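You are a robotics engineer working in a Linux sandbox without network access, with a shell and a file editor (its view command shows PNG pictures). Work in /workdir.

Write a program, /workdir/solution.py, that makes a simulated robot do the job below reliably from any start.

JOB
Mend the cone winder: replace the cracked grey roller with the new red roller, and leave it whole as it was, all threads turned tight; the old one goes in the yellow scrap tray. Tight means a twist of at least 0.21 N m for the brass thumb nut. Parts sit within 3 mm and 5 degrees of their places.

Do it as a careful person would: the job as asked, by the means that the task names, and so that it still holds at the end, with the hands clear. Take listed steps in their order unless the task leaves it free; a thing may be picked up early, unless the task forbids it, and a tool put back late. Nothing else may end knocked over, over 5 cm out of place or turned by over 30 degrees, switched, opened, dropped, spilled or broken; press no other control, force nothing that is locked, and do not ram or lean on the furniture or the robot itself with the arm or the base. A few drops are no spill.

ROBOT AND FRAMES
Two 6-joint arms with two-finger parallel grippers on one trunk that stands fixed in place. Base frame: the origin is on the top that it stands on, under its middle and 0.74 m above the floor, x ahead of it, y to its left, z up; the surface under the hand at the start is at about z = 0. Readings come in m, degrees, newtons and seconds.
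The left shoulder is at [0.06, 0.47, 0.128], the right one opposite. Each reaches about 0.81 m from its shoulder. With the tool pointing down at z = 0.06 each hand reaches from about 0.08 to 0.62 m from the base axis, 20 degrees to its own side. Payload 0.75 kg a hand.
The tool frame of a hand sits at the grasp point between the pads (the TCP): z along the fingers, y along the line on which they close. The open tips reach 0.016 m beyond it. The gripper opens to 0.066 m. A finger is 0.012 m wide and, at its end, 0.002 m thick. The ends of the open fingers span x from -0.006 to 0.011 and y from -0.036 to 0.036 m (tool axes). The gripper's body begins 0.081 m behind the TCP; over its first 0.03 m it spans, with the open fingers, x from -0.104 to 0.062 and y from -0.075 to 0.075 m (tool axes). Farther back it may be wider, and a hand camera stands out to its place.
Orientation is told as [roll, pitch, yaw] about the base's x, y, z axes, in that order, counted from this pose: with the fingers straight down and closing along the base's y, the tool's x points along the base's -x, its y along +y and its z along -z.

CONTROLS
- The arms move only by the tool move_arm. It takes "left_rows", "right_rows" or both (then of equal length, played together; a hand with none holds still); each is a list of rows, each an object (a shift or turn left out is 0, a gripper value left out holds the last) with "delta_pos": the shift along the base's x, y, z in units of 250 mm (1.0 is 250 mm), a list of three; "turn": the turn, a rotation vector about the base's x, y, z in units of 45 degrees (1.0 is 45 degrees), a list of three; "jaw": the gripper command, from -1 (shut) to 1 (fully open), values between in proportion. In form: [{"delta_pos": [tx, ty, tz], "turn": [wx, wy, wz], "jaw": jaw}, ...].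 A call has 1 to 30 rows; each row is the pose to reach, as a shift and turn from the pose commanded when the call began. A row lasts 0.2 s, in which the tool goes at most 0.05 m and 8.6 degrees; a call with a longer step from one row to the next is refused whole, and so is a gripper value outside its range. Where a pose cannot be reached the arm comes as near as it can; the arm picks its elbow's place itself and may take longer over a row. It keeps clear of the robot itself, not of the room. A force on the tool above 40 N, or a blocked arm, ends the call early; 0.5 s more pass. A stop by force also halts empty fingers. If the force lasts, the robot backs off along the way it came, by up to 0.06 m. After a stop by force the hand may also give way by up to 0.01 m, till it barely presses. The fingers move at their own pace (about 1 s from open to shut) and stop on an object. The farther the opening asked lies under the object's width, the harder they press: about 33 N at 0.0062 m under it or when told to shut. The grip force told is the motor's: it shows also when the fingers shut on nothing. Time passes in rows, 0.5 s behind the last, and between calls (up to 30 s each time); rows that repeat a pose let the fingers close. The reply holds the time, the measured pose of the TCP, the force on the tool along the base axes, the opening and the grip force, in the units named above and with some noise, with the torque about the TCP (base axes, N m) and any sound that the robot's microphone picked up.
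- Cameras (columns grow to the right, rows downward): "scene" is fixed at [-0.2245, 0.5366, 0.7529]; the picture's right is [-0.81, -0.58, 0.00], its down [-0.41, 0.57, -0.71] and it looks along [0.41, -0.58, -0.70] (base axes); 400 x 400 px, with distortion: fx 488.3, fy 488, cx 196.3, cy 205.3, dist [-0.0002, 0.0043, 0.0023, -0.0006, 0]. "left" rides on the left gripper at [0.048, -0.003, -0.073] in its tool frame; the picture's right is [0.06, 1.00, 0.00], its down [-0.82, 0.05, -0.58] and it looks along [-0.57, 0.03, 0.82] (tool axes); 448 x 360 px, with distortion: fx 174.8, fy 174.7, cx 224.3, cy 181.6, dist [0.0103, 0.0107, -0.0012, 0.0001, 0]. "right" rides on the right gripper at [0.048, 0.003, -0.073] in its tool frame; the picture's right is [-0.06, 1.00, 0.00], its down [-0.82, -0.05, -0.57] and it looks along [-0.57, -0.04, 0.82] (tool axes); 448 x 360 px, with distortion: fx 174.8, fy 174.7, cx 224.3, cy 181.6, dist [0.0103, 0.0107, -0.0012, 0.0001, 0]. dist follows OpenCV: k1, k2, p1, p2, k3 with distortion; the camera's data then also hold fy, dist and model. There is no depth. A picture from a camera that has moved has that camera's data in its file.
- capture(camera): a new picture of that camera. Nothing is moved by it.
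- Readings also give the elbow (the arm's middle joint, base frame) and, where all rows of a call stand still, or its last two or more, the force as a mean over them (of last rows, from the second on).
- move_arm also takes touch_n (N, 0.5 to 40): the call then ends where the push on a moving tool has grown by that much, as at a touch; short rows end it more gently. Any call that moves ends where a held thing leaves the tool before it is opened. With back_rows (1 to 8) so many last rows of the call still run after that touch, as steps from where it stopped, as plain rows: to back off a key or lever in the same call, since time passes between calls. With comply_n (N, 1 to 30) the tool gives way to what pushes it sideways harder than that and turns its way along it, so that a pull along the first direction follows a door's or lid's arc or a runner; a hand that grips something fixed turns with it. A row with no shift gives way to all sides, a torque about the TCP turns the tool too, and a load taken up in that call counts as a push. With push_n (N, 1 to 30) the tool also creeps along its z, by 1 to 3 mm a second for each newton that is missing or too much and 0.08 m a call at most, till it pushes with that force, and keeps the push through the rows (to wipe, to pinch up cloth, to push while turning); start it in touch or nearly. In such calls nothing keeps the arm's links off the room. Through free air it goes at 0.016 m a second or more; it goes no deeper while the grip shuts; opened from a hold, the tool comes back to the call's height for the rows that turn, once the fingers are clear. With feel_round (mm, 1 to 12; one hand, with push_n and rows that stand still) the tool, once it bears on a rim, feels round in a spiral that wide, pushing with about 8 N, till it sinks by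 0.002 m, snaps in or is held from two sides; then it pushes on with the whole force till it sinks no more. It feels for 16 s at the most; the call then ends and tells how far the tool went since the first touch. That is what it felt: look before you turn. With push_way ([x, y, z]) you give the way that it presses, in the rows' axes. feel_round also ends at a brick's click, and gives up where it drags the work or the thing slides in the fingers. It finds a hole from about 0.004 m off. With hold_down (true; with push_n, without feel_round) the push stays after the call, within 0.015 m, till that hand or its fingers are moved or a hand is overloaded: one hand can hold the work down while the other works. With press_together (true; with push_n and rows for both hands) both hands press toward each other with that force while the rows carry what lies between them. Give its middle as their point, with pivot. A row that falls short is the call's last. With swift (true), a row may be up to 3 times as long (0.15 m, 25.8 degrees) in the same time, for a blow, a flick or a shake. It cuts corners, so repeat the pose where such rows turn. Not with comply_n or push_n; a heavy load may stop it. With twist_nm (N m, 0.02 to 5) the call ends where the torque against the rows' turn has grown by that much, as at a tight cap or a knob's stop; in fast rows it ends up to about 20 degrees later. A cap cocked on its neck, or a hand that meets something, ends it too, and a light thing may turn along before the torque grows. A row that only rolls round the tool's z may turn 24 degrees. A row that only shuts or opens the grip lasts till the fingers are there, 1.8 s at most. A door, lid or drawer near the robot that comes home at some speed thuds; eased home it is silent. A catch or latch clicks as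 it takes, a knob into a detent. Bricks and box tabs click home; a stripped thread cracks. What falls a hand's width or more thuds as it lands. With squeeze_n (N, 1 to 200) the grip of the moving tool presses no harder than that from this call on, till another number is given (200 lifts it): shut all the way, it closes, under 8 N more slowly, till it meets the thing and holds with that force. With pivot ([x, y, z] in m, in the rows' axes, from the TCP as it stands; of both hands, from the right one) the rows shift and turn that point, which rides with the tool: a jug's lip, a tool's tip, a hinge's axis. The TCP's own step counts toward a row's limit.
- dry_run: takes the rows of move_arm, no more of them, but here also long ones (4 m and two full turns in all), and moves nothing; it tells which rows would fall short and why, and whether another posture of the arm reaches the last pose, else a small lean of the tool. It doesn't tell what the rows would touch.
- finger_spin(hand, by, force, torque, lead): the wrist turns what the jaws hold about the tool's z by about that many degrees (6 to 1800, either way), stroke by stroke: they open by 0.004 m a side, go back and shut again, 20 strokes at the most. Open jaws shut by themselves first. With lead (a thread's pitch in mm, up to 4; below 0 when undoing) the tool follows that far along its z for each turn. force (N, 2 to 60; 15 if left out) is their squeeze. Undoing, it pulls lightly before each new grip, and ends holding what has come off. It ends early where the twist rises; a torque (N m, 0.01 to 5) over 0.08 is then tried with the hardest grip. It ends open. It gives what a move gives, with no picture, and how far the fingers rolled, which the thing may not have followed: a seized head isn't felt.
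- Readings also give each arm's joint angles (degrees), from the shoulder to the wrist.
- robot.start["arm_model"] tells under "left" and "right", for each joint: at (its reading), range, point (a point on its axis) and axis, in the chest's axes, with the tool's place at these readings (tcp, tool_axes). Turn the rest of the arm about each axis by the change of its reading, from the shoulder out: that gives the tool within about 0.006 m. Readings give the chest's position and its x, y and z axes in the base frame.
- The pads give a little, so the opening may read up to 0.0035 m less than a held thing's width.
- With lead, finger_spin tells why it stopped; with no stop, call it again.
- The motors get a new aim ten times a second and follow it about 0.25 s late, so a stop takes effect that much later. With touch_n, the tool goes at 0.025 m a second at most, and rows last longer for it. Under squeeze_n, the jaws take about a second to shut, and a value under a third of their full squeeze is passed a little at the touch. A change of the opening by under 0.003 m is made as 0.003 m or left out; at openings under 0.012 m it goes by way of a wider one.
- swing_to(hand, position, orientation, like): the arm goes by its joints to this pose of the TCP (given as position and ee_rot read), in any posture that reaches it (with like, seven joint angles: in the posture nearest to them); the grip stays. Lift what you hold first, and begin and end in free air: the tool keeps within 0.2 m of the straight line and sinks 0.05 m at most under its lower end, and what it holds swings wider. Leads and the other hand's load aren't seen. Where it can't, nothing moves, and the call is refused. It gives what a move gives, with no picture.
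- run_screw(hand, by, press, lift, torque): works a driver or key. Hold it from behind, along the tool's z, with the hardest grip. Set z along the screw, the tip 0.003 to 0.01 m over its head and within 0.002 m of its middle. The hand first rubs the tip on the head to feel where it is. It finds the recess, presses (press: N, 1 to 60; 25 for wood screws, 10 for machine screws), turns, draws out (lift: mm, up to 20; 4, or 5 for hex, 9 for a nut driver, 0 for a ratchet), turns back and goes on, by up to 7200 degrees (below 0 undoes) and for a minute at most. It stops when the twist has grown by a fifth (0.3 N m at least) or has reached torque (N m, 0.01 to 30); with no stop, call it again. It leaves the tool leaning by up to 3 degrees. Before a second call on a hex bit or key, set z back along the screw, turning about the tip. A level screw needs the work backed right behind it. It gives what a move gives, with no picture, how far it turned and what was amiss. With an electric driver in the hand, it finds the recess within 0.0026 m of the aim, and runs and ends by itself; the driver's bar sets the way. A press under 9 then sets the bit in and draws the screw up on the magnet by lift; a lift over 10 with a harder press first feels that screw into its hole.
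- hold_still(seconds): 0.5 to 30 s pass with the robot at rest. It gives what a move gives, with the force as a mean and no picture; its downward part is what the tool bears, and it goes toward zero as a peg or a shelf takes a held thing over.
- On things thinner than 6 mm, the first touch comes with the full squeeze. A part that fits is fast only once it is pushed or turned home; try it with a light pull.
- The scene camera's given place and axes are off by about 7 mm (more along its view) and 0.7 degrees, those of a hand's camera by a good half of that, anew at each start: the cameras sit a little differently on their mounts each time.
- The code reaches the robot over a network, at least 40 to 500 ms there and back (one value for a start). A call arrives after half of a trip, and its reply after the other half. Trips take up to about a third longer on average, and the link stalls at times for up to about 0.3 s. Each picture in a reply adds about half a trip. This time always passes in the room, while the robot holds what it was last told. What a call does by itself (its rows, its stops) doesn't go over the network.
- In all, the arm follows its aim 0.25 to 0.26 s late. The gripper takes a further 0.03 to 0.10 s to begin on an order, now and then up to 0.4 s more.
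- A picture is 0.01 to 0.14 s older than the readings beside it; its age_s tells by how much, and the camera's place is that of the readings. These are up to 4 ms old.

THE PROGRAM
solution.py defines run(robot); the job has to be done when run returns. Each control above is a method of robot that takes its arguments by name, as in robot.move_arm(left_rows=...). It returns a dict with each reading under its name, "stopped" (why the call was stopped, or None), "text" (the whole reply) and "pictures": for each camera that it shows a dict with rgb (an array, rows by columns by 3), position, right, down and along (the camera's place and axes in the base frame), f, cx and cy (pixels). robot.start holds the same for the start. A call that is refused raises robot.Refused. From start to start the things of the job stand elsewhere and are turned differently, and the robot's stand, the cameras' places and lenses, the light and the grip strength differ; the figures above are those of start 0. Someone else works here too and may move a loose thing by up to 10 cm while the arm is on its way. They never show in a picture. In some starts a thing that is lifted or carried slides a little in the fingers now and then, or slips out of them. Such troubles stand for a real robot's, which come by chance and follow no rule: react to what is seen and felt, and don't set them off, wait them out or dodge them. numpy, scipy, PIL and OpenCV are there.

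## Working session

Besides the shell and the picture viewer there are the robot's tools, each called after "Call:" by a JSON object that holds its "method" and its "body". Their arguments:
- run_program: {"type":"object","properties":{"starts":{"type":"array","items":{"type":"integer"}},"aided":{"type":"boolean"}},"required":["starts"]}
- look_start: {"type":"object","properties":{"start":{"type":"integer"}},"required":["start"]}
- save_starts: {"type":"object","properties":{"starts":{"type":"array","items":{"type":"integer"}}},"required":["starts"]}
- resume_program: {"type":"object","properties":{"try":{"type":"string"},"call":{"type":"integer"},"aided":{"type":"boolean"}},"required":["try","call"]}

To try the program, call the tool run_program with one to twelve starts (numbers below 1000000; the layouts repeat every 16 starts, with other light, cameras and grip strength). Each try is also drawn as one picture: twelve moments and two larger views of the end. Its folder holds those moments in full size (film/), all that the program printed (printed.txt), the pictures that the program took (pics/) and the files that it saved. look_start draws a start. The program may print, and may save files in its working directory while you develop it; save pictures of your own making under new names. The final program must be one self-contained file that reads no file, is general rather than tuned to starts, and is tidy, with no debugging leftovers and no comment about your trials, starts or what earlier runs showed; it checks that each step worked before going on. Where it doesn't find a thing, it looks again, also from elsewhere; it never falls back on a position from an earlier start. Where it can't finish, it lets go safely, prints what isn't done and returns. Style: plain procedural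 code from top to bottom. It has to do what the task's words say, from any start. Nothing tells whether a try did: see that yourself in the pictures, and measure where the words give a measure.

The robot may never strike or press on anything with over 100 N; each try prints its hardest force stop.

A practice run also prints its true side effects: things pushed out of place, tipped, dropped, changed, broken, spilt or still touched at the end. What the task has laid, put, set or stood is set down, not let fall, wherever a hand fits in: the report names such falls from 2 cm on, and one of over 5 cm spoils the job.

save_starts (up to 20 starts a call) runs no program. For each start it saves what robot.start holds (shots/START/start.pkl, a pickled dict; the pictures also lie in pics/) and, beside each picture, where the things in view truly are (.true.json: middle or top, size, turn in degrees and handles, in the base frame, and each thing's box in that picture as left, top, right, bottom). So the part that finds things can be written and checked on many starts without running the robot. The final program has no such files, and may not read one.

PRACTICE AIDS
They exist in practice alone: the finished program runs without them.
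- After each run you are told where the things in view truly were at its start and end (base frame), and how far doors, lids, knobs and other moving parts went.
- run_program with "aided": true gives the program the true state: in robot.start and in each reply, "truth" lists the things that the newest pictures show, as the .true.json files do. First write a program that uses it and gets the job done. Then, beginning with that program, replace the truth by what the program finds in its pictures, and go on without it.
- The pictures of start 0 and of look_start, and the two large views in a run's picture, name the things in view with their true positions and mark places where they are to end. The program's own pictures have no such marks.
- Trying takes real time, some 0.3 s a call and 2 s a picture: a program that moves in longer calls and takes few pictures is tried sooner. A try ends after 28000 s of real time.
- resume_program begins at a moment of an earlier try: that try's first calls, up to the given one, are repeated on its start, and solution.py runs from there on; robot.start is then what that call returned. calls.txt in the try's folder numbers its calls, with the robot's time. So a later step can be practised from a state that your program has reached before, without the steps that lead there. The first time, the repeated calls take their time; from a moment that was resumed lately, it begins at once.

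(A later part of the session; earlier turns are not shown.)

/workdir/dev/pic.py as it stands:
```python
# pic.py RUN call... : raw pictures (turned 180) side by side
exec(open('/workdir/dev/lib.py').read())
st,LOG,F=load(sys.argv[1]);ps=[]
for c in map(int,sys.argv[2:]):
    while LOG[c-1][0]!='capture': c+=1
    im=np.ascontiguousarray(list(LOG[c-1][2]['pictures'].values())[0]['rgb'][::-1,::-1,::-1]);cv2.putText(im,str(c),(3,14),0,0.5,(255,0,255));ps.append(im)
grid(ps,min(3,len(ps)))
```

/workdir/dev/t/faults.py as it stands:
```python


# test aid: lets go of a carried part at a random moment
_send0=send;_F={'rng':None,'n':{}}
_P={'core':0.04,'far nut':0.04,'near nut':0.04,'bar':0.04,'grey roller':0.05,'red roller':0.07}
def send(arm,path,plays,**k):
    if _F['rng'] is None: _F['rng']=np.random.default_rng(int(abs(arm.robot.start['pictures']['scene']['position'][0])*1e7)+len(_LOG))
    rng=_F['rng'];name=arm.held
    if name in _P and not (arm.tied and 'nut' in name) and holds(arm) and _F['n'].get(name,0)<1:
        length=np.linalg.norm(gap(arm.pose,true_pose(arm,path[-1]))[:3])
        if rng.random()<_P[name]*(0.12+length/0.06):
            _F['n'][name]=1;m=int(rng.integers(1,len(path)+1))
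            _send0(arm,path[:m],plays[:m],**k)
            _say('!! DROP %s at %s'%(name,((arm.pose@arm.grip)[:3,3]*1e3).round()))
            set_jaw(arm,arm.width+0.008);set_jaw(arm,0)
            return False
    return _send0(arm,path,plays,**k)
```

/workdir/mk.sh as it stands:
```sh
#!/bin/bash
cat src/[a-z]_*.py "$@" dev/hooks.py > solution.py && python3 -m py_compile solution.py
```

View /workdir/pics/m.png

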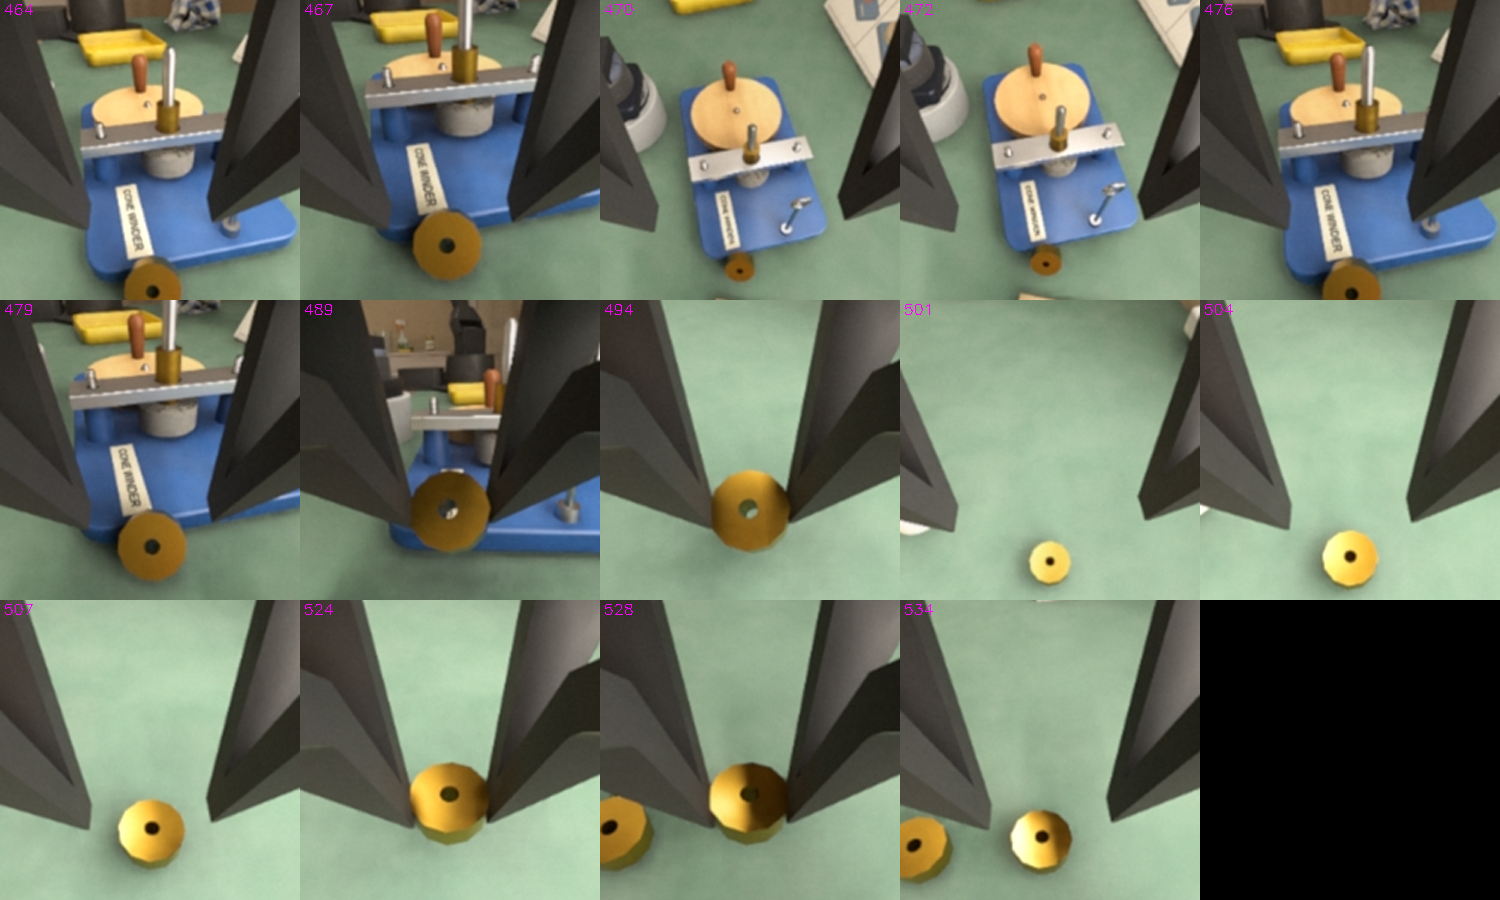

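```bash
cd /workdir && rm -rf src_047 && cp -r src src_047 && ./mk.sh dev/t/faults.py
```

```text
(no output)
```

Call:
{"method": "run_program", "body": {"starts": [17,18,20,21,25,27]}}

```text
start 17: the program ran to its end; ended at 1408 s after 748 calls; force stops 0; side effects: none; picture: runs/048_start17/film.png
truly, at the start (base frame, m): blue winder base middle [0.139, -0.036, 0.052], turned -95.0 degrees; crank wheel middle [0.143, 0.009, 0.043], turned -95.0 degrees; new red roller middle [0.174, -0.286, 0.03], turned -99.0 degrees; bridge bar middle [0.136, -0.064, 0.044], turned -95.0 degrees; cream winding core middle [0.136, -0.064, 0.099], turned -95.0 degrees; brass thumb nut middle [0.089, -0.06, 0.055], turned -95.0 degrees; brass thumb nut middle [0.183, -0.068, 0.055], turned -95.0 degrees; cracked grey roller middle [0.136, -0.064, 0.042], turned -95.0 degrees; scrap top [0.175, 0.286, 0.004], turned -82.0 degrees; cone winder leaflet middle [0.43, -0.048, 0.133], turned -100.0 degrees; spares board middle [0.174, -0.286, 0.003], turned -99.0 degrees; yellow scrap tray middle [0.175, 0.286, 0.013], turned -82.0 degrees
truly, at the end (base frame, m): blue winder base middle [0.138, -0.039, 0.052], turned -95.0 degrees; crank wheel middle [0.141, 0.006, 0.043], turned -95.0 degrees; new red roller middle [0.174, -0.286, 0.03], turned -99.0 degrees; bridge bar middle [0.134, -0.064, 0.067], turned -97.0 degrees; cream winding core middle [0.397, -0.555, 0.043], turned -91.0 degrees; brass thumb nut middle [0.36, -0.48, 0.008], turned -112.0 degrees; brass thumb nut middle [0.301, -0.481, 0.008], turned -113.0 degrees; cracked grey roller middle [0.135, -0.066, 0.042], turned -95.0 degrees; scrap top [0.175, 0.286, 0.004],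 turned -82.0 degrees; yellow scrap tray middle [0.175, 0.286, 0.013], turned -82.0 degrees; spares board middle [0.174, -0.286, 0.003], turned -99.0 degrees; blue towel middle [0.29, 0.516, 0.026], its own corners [[0.234, 0.43, 0.009], [0.267, 0.485, 0.001], [0.325, 0.6, 0.001], [0.23, 0.48, 0.014]], 16% lying open; cone winder leaflet middle [0.43, -0.048, 0.133], turned -100.0 degrees
 251   !! DROP far nut at [ 239. -387.   26.]
 253   XX go_over: the far nut slipped
Trouble: the far nut slipped.
 494   !! DROP near nut at [ 245. -372.   27.]
 496   XX go_over: the near nut slipped
Trouble: the near nut slipped.
 554    !! DROP bar at [137. -66. 101.]
 556    XX draw_off: the bar slipped
Trouble: the bar slipped.
 600    XX locate: the bar is not to be seen within reach
Trouble: the bar is not to be seen within reach.
 631    XX locate: the bar is not to be seen within reach
Trouble: the bar is not to be seen within reach.
 669    XX locate: the bar is not to be seen within reach
Trouble: the bar is not to be seen within reach.
 705    XX locate: the bar is not to be seen within reach
Trouble: the bar is not to be seen within reach.
 747    XX locate: the bar is not to be seen within reach
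Trouble: the bar is not to be seen within reach.
Not done: take off the bar; calibrate the left arm; put the grey roller in the tray; fit the red roller; put the bar back; screw the far nut tight; screw the near nut tight; put the cone core back; take the hand away.
cpu 54.5 calls 748 pics 119

start 18: the program ran to its end; ended at 154 s after 91 calls; force stops 0; side effects: cw cone is still touched; cw cone does not stay where it was left; picture: runs/048_start18/film.png
truly, at the start (base frame, m): blue winder base middle [0.175, -0.07, 0.052], turned -71.0 degrees; crank wheel middle [0.161, -0.028, 0.043], turned -71.0 degrees; new red roller middle [0.112, -0.291, 0.03], turned -78.0 degrees; bridge bar middle [0.184, -0.096, 0.044], turned -71.0 degrees; cream winding core middle [0.184, -0.096, 0.099], turned -71.0 degrees; brass thumb nut middle [0.139, -0.112, 0.055], turned -71.0 degrees; brass thumb nut middle [0.228, -0.081, 0.055], turned -71.0 degrees; cracked grey roller middle [0.184, -0.096, 0.042], turned -71.0 degrees; scrap top [0.104, 0.259, 0.004], turned -129.0 degrees; blue towel middle [0.29, 0.516, 0.026], its own corners [[0.234, 0.43, 0.009], [0.267, 0.485, 0.001], [0.325, 0.6, 0.001], [0.23, 0.48, 0.014]], 16% lying open; cone winder leaflet middle [0.434, -0.06, 0.133], turned -84.0 degrees; spares board middle [0.112, -0.291, 0.003], turned -78.0 degrees; yellow scrap tray middle [0.104, 0.259, 0.013], turned -129.0 degrees
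truly, at the end (base frame, m): blue winder base middle [0.175, -0.07, 0.052], turned -71.0 degrees; crank wheel middle [0.161, -0.028, 0.043], turned -71.0 degrees; new red roller middle [0.112, -0.291, 0.03], turned -78.0 degrees; bridge bar middle [0.184, -0.096, 0.044], turned -71.0 degrees; cream winding core middle [0.498, -0.615, 0.066], turned -93.0 degrees; brass thumb nut middle [0.139, -0.112, 0.055], turned -71.0 degrees; brass thumb nut middle [0.228, -0.081, 0.055], turned -71.0 degrees; cracked grey roller middle [0.184, -0.096, 0.042], turned -71.0 degrees; scrap top [0.104, 0.259, 0.004], turned -129.0 degrees; blue towel middle [0.29, 0.516, 0.026], its own corners [[0.234, 0.43, 0.009], [0.267, 0.485, 0.001], [0.325, 0.6, 0.001], [0.23, 0.48, 0.014]], 16% lying open; yellow scrap tray middle [0.104, 0.259, 0.013], turned -129.0 degrees
  50   !! DROP core at [ 192. -315.   31.]
  52   XX go_over: the core slipped
Trouble: the core slipped.
  71   XX take_from_table: the core is not to be seen in the hand
Trouble: the core is not to be seen in the hand.
  75   XX set_down: the core is not to be seen in the hand
Trouble: the core is not to be seen in the hand.
  79   XX set_down: the core is not to be seen in the hand
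Trouble: the core is not to be seen in the hand.
  83   XX set_down: the core is not to be seen in the hand
Trouble: the core is not to be seen in the hand.
  87   XX set_down: the core is not to be seen in the hand
Trouble: the core is not to be seen in the hand.
  91   XX set_down: the core is not to be seen in the hand
The hand is not clear: the core is not to be seen in the hand.
Not done: take off the cone core; unscrew the far nut; unscrew the near nut; take off the bar; calibrate the left arm; put the grey roller in the tray; fit the red roller; put the bar back; screw the far nut tight; screw the near nut tight; put the cone core back; take the hand away.
cpu 9.5 calls 91 pics 25

start 20: the program ran to its end; ended at 2243 s after 1215 calls; force stops 0; side effects: none; picture: runs/048_start20/film.png
truly, at the start (base frame, m): blue winder base middle [0.18, 0.004, 0.052], turned -93.0 degrees; crank wheel middle [0.182, 0.049, 0.043], turned -93.0 degrees; new red roller middle [0.122, -0.272, 0.03], turned -127.0 degrees; bridge bar middle [0.178, -0.024, 0.044], turned -93.0 degrees; cream winding core middle [0.178, -0.024, 0.099], turned -93.0 degrees; brass thumb nut middle [0.131, -0.021, 0.055], turned -93.0 degrees; brass thumb nut middle [0.225, -0.026, 0.055], turned -93.0 degrees; cracked grey roller middle [0.178, -0.024, 0.042], turned -93.0 degrees; scrap top [0.156, 0.265, 0.004], turned -122.0 degrees; cone winder leaflet middle [0.438, -0.067, 0.133], turned -99.0 degrees; yellow scrap tray middle [0.156, 0.265, 0.013], turned -122.0 degrees; spares board middle [0.122, -0.272, 0.003], turned -127.0 degrees
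truly, at the end (base frame, m): blue winder base middle [0.178, -0.002, 0.052], turned -93.0 degrees; crank wheel middle [0.18, 0.043, 0.043], turned -93.0 degrees; new red roller middle [0.177, -0.03, 0.042], turned -127.0 degrees; bridge bar middle [0.176, -0.03, 0.044], turned -93.0 degrees; cream winding core middle [0.177, -0.029, 0.099], turned -92.0 degrees; brass thumb nut middle [0.13, -0.027, 0.055], turned 132.0 degrees; brass thumb nut middle [0.223, -0.032, 0.055], turned 117.0 degrees; cracked grey roller middle [0.155, 0.267, 0.028], turned 5.0 degrees; scrap top [0.157, 0.267, 0.004], turned -122.0 degrees; yellow scrap tray middle [0.157, 0.267, 0.013], turned -122.0 degrees; spares board middle [0.122, -0.272, 0.003], turned -127.0 degrees; blue towel middle [0.29, 0.566, 0.026], its own corners [[0.234, 0.48, 0.009], [0.267, 0.535, 0.001], [0.325, 0.65, 0.001], [0.23, 0.53, 0.014]], 16% lying open; cone winder leaflet middle [0.438, -0.067, 0.133], turned -99.0 degrees
 443   !! DROP near nut at [ 355. -485.    8.]
 445   XX set_down: the right arm was stopped: None
Trouble: the right arm was stopped: None.
 446   !! move_arm t=870.0 stopped=stopped in row 4 (right hand): the held thing left the tool; the commanded pose is now the measured one stopped in 
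 446   XX go_over: the near nut slipped
Trouble: the near nut slipped.
 555   XX take_off: the grey roller sticks
Trouble: the grey roller sticks.
 572  !! DROP grey roller at [180. 256. 169.]
 573  !! move_arm t=1093.7 stopped=None heard: thud
 574  XX go_over: the grey roller slipped
Trouble: the grey roller slipped.
The far nut is tight: the wrist read 0.48 N m.
The near nut is tight: the wrist read 0.42 N m.
The winder is mended.
cpu 43.4 calls 1215 pics 148

start 21: the program ran to its end; ended at 2439 s after 1196 calls; force stops 0; side effects: none; picture: runs/048_start21/film.png
truly, at the start (base frame, m): blue winder base middle [0.158, 0.001, 0.052], turned -75.0 degrees; crank wheel middle [0.146, 0.045, 0.043], turned -75.0 degrees; new red roller middle [0.165, -0.223, 0.03], turned -112.0 degrees; bridge bar middle [0.165, -0.025, 0.044], turned -75.0 degrees; cream winding core middle [0.165, -0.025, 0.099], turned -75.0 degrees; brass thumb nut middle [0.119, -0.037, 0.055], turned -75.0 degrees; brass thumb nut middle [0.21, -0.013, 0.055], turned -75.0 degrees; cracked grey roller middle [0.165, -0.025, 0.042], turned -75.0 degrees; scrap top [0.123, 0.271, 0.004], turned -84.0 degrees; cone winder leaflet middle [0.416, -0.078, 0.133], turned -78.0 degrees; spares board middle [0.165, -0.223, 0.003], turned -112.0 degrees; yellow scrap tray middle [0.123, 0.271, 0.013], turned -84.0 degrees
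truly, at the end (base frame, m): blue winder base middle [0.158, 0.0, 0.052], turned -76.0 degrees; crank wheel middle [0.147, 0.043, 0.043], turned -76.0 degrees; new red roller middle [0.164, -0.027, 0.042], turned -99.0 degrees; bridge bar middle [0.164, -0.028, 0.044], turned -76.0 degrees; cream winding core middle [0.164, -0.028, 0.099], turned -75.0 degrees; brass thumb nut middle [0.118, -0.038, 0.055], turned 128.0 degrees; brass thumb nut middle [0.21, -0.016, 0.055], turned 150.0 degrees; cracked grey roller middle [0.121, 0.272, 0.028], turned 18.0 degrees; scrap top [0.123, 0.271, 0.004], turned -84.0 degrees; yellow scrap tray middle [0.123, 0.271, 0.013], turned -84.0 degrees; spares board middle [0.164, -0.223, 0.003], turned -112.0 degrees; blue towel middle [0.29, 0.566, 0.026], its own corners [[0.234, 0.48, 0.009], [0.267, 0.535, 0.001], [0.325, 0.65, 0.001], [0.23, 0.53, 0.014]], 16% lying open; cone winder leaflet middle [0.416, -0.078, 0.133], turned -78.0 degrees
  46    !! DROP core at [158. -23.  92.]
  48    XX draw_off: the core slipped
Trouble: the core slipped.
 409   !! DROP near nut at [ 175. -256.   60.]
 411   XX go_over: the near nut slipped
Trouble: the near nut slipped.
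 565   !! DROP red roller at [ 158. -211.   32.]
 567   XX go_over: the red roller slipped
Trouble: the red roller slipped.
 648   !! DROP bar at [ 275. -551.   35.]
 650   XX go_over: the bar slipped
Trouble: the bar slipped.
 723   !! DROP far nut at [ 289. -467.   28.]
 725   XX go_over: the far nut slipped
Trouble: the far nut slipped.
The far nut is tight: the wrist read 0.41 N m.
The near nut is tight: the wrist read 0.45 N m.
The winder is mended.
cpu 44.8 calls 1196 pics 148

start 25: the program ran to its end; ended at 2732 s after 1519 calls; force stops 0; side effects: none; picture: runs/048_start25/film.png
truly, at the start (base frame, m): blue winder base middle [0.188, 0.035, 0.052], turned -85.0 degrees; crank wheel middle [0.184, 0.08, 0.043], turned -85.0 degrees; new red roller middle [0.108, -0.241, 0.03], turned -69.0 degrees; bridge bar middle [0.19, 0.008, 0.044], turned -85.0 degrees; cream winding core middle [0.19, 0.008, 0.099], turned -85.0 degrees; brass thumb nut middle [0.144, 0.004, 0.055], turned -85.0 degrees; brass thumb nut middle [0.237, 0.012, 0.055], turned -85.0 degrees; cracked grey roller middle [0.19, 0.008, 0.042], turned -85.0 degrees; scrap top [0.141, 0.266, 0.004], turned -65.0 degrees; cone winder leaflet middle [0.43, -0.029, 0.133], turned -104.0 degrees; yellow scrap tray middle [0.141, 0.266, 0.013], turned -65.0 degrees; spares board middle [0.108, -0.241, 0.003], turned -69.0 degrees
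truly, at the end (base frame, m): blue winder base middle [0.186, 0.028, 0.052], turned -86.0 degrees; crank wheel middle [0.183, 0.073, 0.043], turned -86.0 degrees; new red roller middle [0.187, 0.0, 0.042], turned -66.0 degrees; bridge bar middle [0.187, 0.001, 0.044], turned -86.0 degrees; cream winding core middle [0.187, 0.001, 0.099], turned -87.0 degrees; brass thumb nut middle [0.14, -0.003, 0.055], turned -178.0 degrees; brass thumb nut middle [0.234, 0.004, 0.055], turned 138.0 degrees; cracked grey roller middle [0.141, 0.266, 0.028], turned 4.0 degrees; scrap top [0.141, 0.266, 0.004], turned -65.0 degrees; yellow scrap tray middle [0.141, 0.266, 0.013], turned -65.0 degrees; spares board middle [0.107, -0.241, 0.003], turned -69.0 degrees; blue towel middle [0.29, 0.566, 0.026], its own corners [[0.234, 0.48, 0.009], [0.267, 0.535, 0.001], [0.325, 0.65, 0.001], [0.23, 0.53, 0.014]], 16% lying open; cone winder leaflet middle [0.43, -0.029, 0.133], turned -104.0 degrees
 229   !! DROP far nut at [ 287. -467.   25.]
 231   XX go_over: the far nut slipped
Trouble: the far nut slipped.
 525    !! DROP grey roller at [197.  11.  71.]
 527    XX draw_off: the grey roller slipped
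Trouble: the grey roller slipped.
 688   !! DROP bar at [204.  -2.  43.]
The far nut is tight: the wrist read 0.43 N m.
 941   !! DROP near nut at [ 184. -243.   27.]
 943   XX go_over: the near nut slipped
Trouble: the near nut slipped.
1165  XX screw_on: the near nut does not stand upright
Trouble: the near nut does not stand upright.
1167    !! move_arm t=2117.2 stopped=stopped in row 27 (right hand): the held thing left the tool; the commanded pose is now the measured one stopped 
1167    XX go_over: the upturned nut slipped
Trouble: the upturned nut slipped.
1312   XX put_on: the near nut does not go down
Trouble: the near nut does not go down.
The near nut is tight: the wrist read 0.46 N m.
1509   !! DROP core at [204.  -5. 107.]
1511   XX go_over: the core slipped
Trouble: the core slipped.
The winder is mended.
cpu 59.3 calls 1519 pics 209

start 27: the program ran to its end; ended at 1716 s after 829 calls; force stops 0; side effects: none; picture: runs/048_start27/film.png
truly, at the start (base frame, m): blue winder base middle [0.169, -0.015, 0.052], turned -73.0 degrees; crank wheel middle [0.156, 0.028, 0.043], turned -73.0 degrees; new red roller middle [0.159, -0.259, 0.03], turned -74.0 degrees; bridge bar middle [0.177, -0.041, 0.044], turned -73.0 degrees; cream winding core middle [0.177, -0.041, 0.099], turned -73.0 degrees; brass thumb nut middle [0.132, -0.055, 0.055], turned -73.0 degrees; brass thumb nut middle [0.222, -0.028, 0.055], turned -73.0 degrees; cracked grey roller middle [0.177, -0.041, 0.042], turned -73.0 degrees; scrap top [0.201, 0.265, 0.004], turned -85.0 degrees; cone winder leaflet middle [0.434, -0.015, 0.133], turned -88.0 degrees; spares board middle [0.159, -0.259, 0.003], turned -74.0 degrees; yellow scrap tray middle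 [0.201, 0.265, 0.013], turned -85.0 degrees
truly, at the end (base frame, m): blue winder base middle [0.168, -0.016, 0.052], turned -73.0 degrees; crank wheel middle [0.155, 0.027, 0.043], turned -73.0 degrees; new red roller middle [0.159, -0.259, 0.03], turned -74.0 degrees; bridge bar middle [0.295, -0.632, 0.004], turned -90.0 degrees; cream winding core middle [0.393, -0.57, 0.043], turned -90.0 degrees; brass thumb nut middle [0.352, -0.493, 0.008], turned -112.0 degrees; brass thumb nut middle [0.298, -0.492, 0.008], turned -113.0 degrees; cracked grey roller middle [0.174, 0.242, 0.019], turned 135.0 degrees; yellow scrap tray middle [0.201, 0.265, 0.013], turned -85.0 degrees; spares board middle [0.159, -0.259, 0.003], turned -74.0 degrees; blue towel middle [0.29, 0.566, 0.026], its own corners [[0.234, 0.48, 0.009], [0.267, 0.535, 0.001], [0.325, 0.65, 0.001], [0.23, 0.53, 0.014]], 16% lying open; cone winder leaflet middle [0.434, -0.015, 0.133], turned -88.0 degrees
 417   !! DROP near nut at [ 224. -346.   27.]
 419   XX go_over: the near nut slipped
Trouble: the near nut slipped.
 481   !! DROP bar at [ 176. -118.  117.]
 483   XX go_over: the bar slipped
Trouble: the bar slipped.
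 613  !! DROP grey roller at [191. 110.  63.]
 615  XX go_over: the grey roller slipped
Trouble: the grey roller slipped.
 675  XX check_place: the grey roller is not where it was put
Trouble: the grey roller is not where it was put.
 705    XX locate: the grey roller is not to be seen within reach
Trouble: the grey roller is not to be seen within reach.
 750    XX locate: the grey roller is not to be seen within reach
Trouble: the grey roller is not to be seen within reach.
 785    XX locate: the grey roller is not to be seen within reach
Trouble: the grey roller is not to be seen within reach.
 828    XX locate: the grey roller is not to be seen within reach
Trouble: the grey roller is not to be seen within reach.
Not done: put the grey roller in the tray; fit the red roller; put the bar back; screw the far nut tight; screw the near nut tight; put the cone core back; take the hand away.
cpu 160.1 calls 829 pics 152
```

```bash
cd /workdir && sed -n 1,200p runs/048_start18/trace.txt | cut -c1-190 | awk '$1>=46' | head -50; python3 dev/pic.py 048_start18 56 59 62 64 70 74
```

```text
  48    slide True [-2.0 -0.3 -0.9 | -0.0 0.2 0.1] w 34.2 F [ 1  4 -7] b -1.1 Tz -0.01
  49    look f109 0.99/148 W [192.2 -102.8 -0.7 | 0.0 0.0 -71.6] held 0.87/129 grip [-0.5 -0.1 1.2 | 0.2 0.3 0.0] seat [0.2 -2.0 51.7 | -0.2 -0.2 -0.2]
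  49  set_down ['core']
  50   !! DROP core at [ 192. -315.   31.]
  52   XX go_over: the core slipped
  52 recover ['core']
  53 park ['core']
  53  take_from_table ['core']
  53   locate ['core']
  53    close_in ['core']
  56     loose core [ 187 -314    5] -2 f116 0.83/85 
  59     loose core [ 187 -315    4] -2 f129 0.84/98 
  62     loose core [ 186 -315    4] -2 f147 0.87/124 
  67   slide True [-0.6 -0.1 0.6 | 0.0 0.1 -0.2] w 54.7 F [-1  1  7] b 0.0 Tz 0.01
  68   settle True [-0.1 -0.1 0.8 | 0.0 -0.0 -0.3]
  71   XX take_from_table: the core is not to be seen in the hand
  71 recover ['core']
  71 park ['core']
  71  set_down ['core']
  73   carried at 29
  75   XX set_down: the core is not to be seen in the hand
  75 recover ['core']
  75 park ['core']
  75  set_down ['core']
  77   carried at 29
  79   XX set_down: the core is not to be seen in the hand
  79 recover ['core']
  79 park ['core']
  79  set_down ['core']
  81   carried at 29
  83   XX set_down: the core is not to be seen in the hand
  83 recover ['core']
  83 park ['core']
  83  set_down ['core']
  85   carried at 29
  87   XX set_down: the core is not to be seen in the hand
  87 give_up ['core']
  87  set_down ['core']
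  89   carried at 27
  91   XX set_down: the core is not to be seen in the hand
```

View /workdir/pics/m.png

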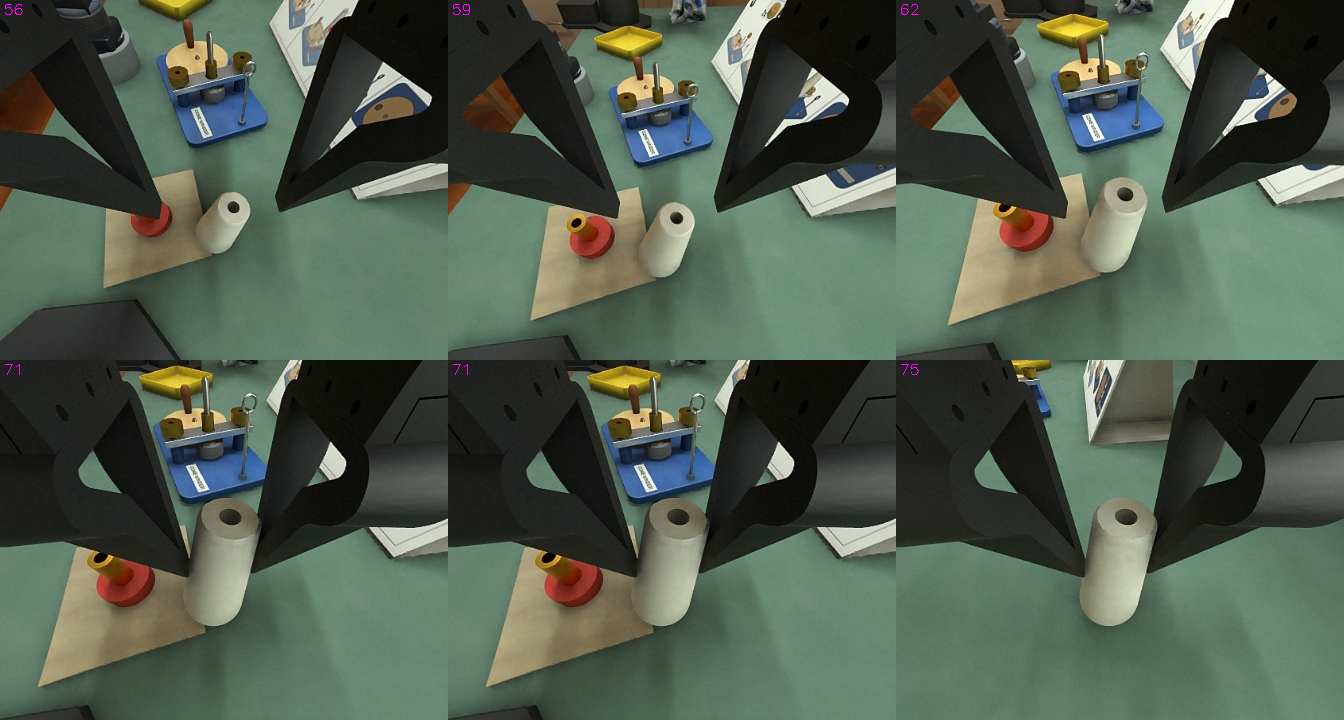

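```bash
cd /workdir && cut -c1-190 runs/048_start17/trace.txt | awk '$1>=540 && $1<=602' | head -50; python3 dev/pic.py 048_start17 557 559 561 565 570 580
```

```text
 541   slide True [0.3 -0.4 -0.4 | 0.1 0.1 -0.1] w 41.3 F [0 3 6] b 0.3 Tz -0.01
 542   settle True [-0.0 -0.3 0.3 | 0.0 -0.1 -0.2]
 544   look f341 0.97/291 W [136.7 -66.7 1.2 | -0.1 -0.1 -94.7] held 0.68/176 grip [0.1 -0.2 -0.4 | -0.0 -0.9 -0.3] seat [0.4 -0.7 -1.3 | 0.1 -0.8 -0.2]
 544   draw_off 
 554    !! DROP bar at [137. -66. 101.]
 556    slide False [1.0 -1.9 1.8 | -0.3 -0.1 0.1] w 0.0 F [ 1 -1 -9] b 0.0 Tz -0.03
 556    XX draw_off: the bar slipped
 556 recover ['bar']
 559  look f342 0.99/313 W [137.5 -67.2 0.4 | 0.0 0.2 -94.8]
 561  look f343 0.99/347 W [137.4 -67.2 0.3 | 0.0 0.2 -94.8]
 561  seat bar f348 0.48/71 False
 561 park ['bar']
 561  take_from_table ['bar']
 561   locate ['bar']
 561    close_in ['bar']
 563     loose bar [146 -59  44] 3 f363 0.62/58 
 564     reach yaw 3 tilt 0
 567     loose bar [135 -63  39] -1 f381 0.60/71 
 568     reach yaw -1 tilt 0
 572     loose  none, best ['f405 0.60/76 [136 -64  40]', 'f399 0.58/76 [135 -62  39]']
 575    loose bar [145 -59  35] 1 f420 0.56/41; bar [150 -55  17] 1 f414 0.53/37 
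 575    close_in ['bar']
 577     loose bar [147 -60  33] 1 f436 0.56/44; bar [147 -60  33] 1 f438 0.53/42 
 578     reach yaw 1 tilt 0
 581     loose bar [131 -63  42] -1 f457 0.57/71 
 582     reach yaw -1 tilt 0
 586     loose  none, best ['f479 0.51/66 [156 -35  34]', 'f477 0.51/70 [119 -62  42]']
 589    loose bar [138 -65  40] 177 f494 0.60/61; bar [126 -65  19] 177 f488 0.43/38 
 589    close_in ['bar']
 591     loose  none, best ['f512 0.52/48 [130 -59  38]', 'f514 0.51/43 [136 -56  30]']
 593    loose bar [138 -48  33] 7 f532 0.68/34 
 595    loose bar [142 -30  33] 18 f549 0.60/25; bar [132 -33  32] 17 f550 0.49/20 
 595    close_in ['bar']
 597     loose  none, best ['f558 0.40/42 [165 -57   2]', 'f572 0.37/53 [143 -32  16]']
 600    loose  none, best ['f574 0.35/25 [ 419 -293    3]', 'f577 0.33/25 [ 379 -285    2]']
 600    XX locate: the bar is not to be seen within reach
 600 recover ['bar']
 600 park ['bar']
 600  take_from_table ['bar']
 600   locate ['bar']
 600    close_in ['bar']
 602     loose bar [146 -59  42] 4 f593 0.58/52 
```

View /workdir/pics/m.png

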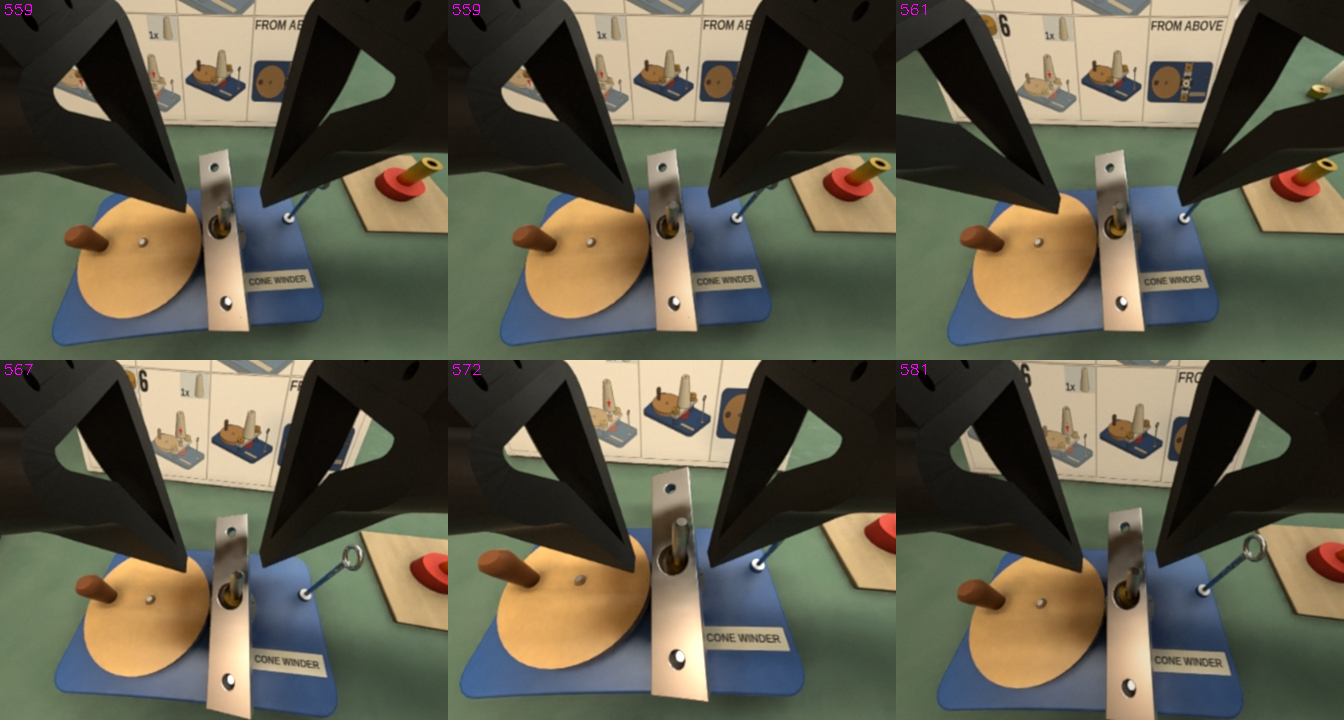

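```bash
cd /workdir && cut -c1-190 runs/048_start27/trace.txt | awk '$1>=610 && $1<=706' | head -60; python3 dev/pic.py 048_start27 655 660 664 668 674 680
```

```text
 611    slide True [0.1 0.0 0.7 | 0.6 0.1 -0.0] w 15.1 F [ 1 -4 -7] b -0.3 Tz 0.03
 612    look f396 1.00/253 W [177.2 -44.1 -0.2 | -0.0 0.2 -73.6] held 0.95/89 grip [-7.2 0.2 0.1 | -0.1 10.1 0.1] seat [1.0 0.3 89.0 | 1.1 -0.2 176.5]
 613  !! DROP grey roller at [191. 110.  63.]
 615  XX go_over: the grey roller slipped
 615 recover ['grey roller']
 616 scrap ['grey roller']
 619  take_from_table ['grey roller']
 619   locate ['grey roller']
 619    close_in ['grey roller']
 621     loose  none, best ['f410 0.49/45 [190 116  14]', 'f421 0.47/40 [190 117  11]']
 624    loose lying roller [162 -72  15] 21 f561 0.42/10; grey roller [165 -64  13] 0 f506 0.42/11 
 624    close_in ['grey roller']
 626     loose  none, best ['f620 0.41/31 [150 -63  38]', 'f659 0.40/32 [173 -93  14]']
 626    close_in ['grey roller']
 628     loose  none, best ['f714 0.52/32 [152 -72  36]', 'f709 0.43/26 [152 -73  35]']
 628    close_in ['grey roller']
 630     loose  none, best ['f787 0.48/42 [191 117  12]', 'f776 0.46/43 [190 116  15]']
 633    loose lying roller [159 -75  15] 22 f925 0.46/12; grey roller [191 114   5] 0 f863 0.43/30 
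 635    loose lying roller [187 116   1] -151 f1007 0.54/20; grey roller [190 118   1] 0 f953 0.53/26 
 635    close_in ['grey roller']
 637     loose  none, best ['f1068 0.37/19 [164 -40  15]', 'f1061 0.38/17 [162 -46   3]']
 639    loose lying roller [191 123   2] -100 f1152 0.59/17; lying roller [192 130   4] -104 f1155 0.62/18 
 639    close_in ['grey roller']
 641     loose lying roller [189 119   0] -98 f1189 0.59/33 
 642     reach yaw -98 tilt 0
 645     loose lying roller [193 124  -2] -98 f1270 0.87/58 
 646     reach yaw -98 tilt 0
 648     loose lying roller [192 124  -1] -99 f1309 0.87/71; roller on its rim [192 129   3] -103 f1308 0.64/52 
 649   reach yaw -99 tilt 0
 653   slide True [0.4 -0.2 0.8 | 0.0 -0.1 0.1] w 55.4 F [ 2 -3  6] b 0.4 Tz 0.03
 658   settle True [0.2 0.1 0.0 | -0.0 -0.3 -0.0]
 661  took lying roller f1322 0.92/65 grip [-13.3 0.0 4.9 | 0.2 34.5 0.0] w 39.1
 664  carried at 30
 665  set_down ['grey roller']
 666   carried at 29
 672   slide False [-3.4 -0.9 -9.0 | 0.6 0.4 0.3] w 38.8 F [  1 -10   8] b 10.1 Tz 0.21
 675  XX check_place: the grey roller is not where it was put
 675 recover ['grey roller']
 675 scrap ['grey roller']
 679  take_from_table ['grey roller']
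 679   locate ['grey roller']
 679    close_in ['grey roller']
 681     loose  none, best ['f1345 0.41/22 [185 247   1]', 'f1340 0.39/21 [185 248   1]']
 683    loose lying roller [ 47 385   3] 93 f1439 0.48/15; lying roller [200 222   2] 135 f1424 0.40/19 
 683    close_in ['grey roller']
 685     loose  none, best ['f1479 0.54/15 [ 17 361   3]', 'f1478 0.52/12 [ 18 361   3]']
 685    close_in ['grey roller']
 687     loose  none, best ['f1512 0.44/32 [201 225   3]', 'f1499 0.40/29 [201 224   1]']
 690    loose lying roller [189 251   3] 35 f1574 0.67/35; roller on its rim [165 -40  17] -80 f1546 0.60/9 
 690    close_in ['grey roller']
 692     loose lying roller [187 249   4] 33 f1634 0.71/37 
 693     reach yaw -147 tilt 0
 696     loose  none, best ['f1659 0.35/32 [190 252   0]', 'f1651 0.31/27 [169 247   1]']
 696    close_in ['grey roller']
 699     loose  none, best ['f1707 0.56/33 [152 -70  35]', 'f1703 0.39/22 [151 -65  34]']
 701    loose grey roller [186 247   2] 0 f1763 0.48/25; lying roller [187 251   2] -177 f1782 0.44/14 
 703    loose roller on its rim [152 -36  33] -72 f1824 0.63/17; lying roller [160 -74  14] 23 f1854 0.42/11 
 703    close_in ['grey roller']
 705     loose  none, best ['f1918 0.44/39 [153 -74  39]', 'f1917 0.40/30 [166 -60  31]']
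 705    XX locate: the grey roller is not to be seen within reach
```

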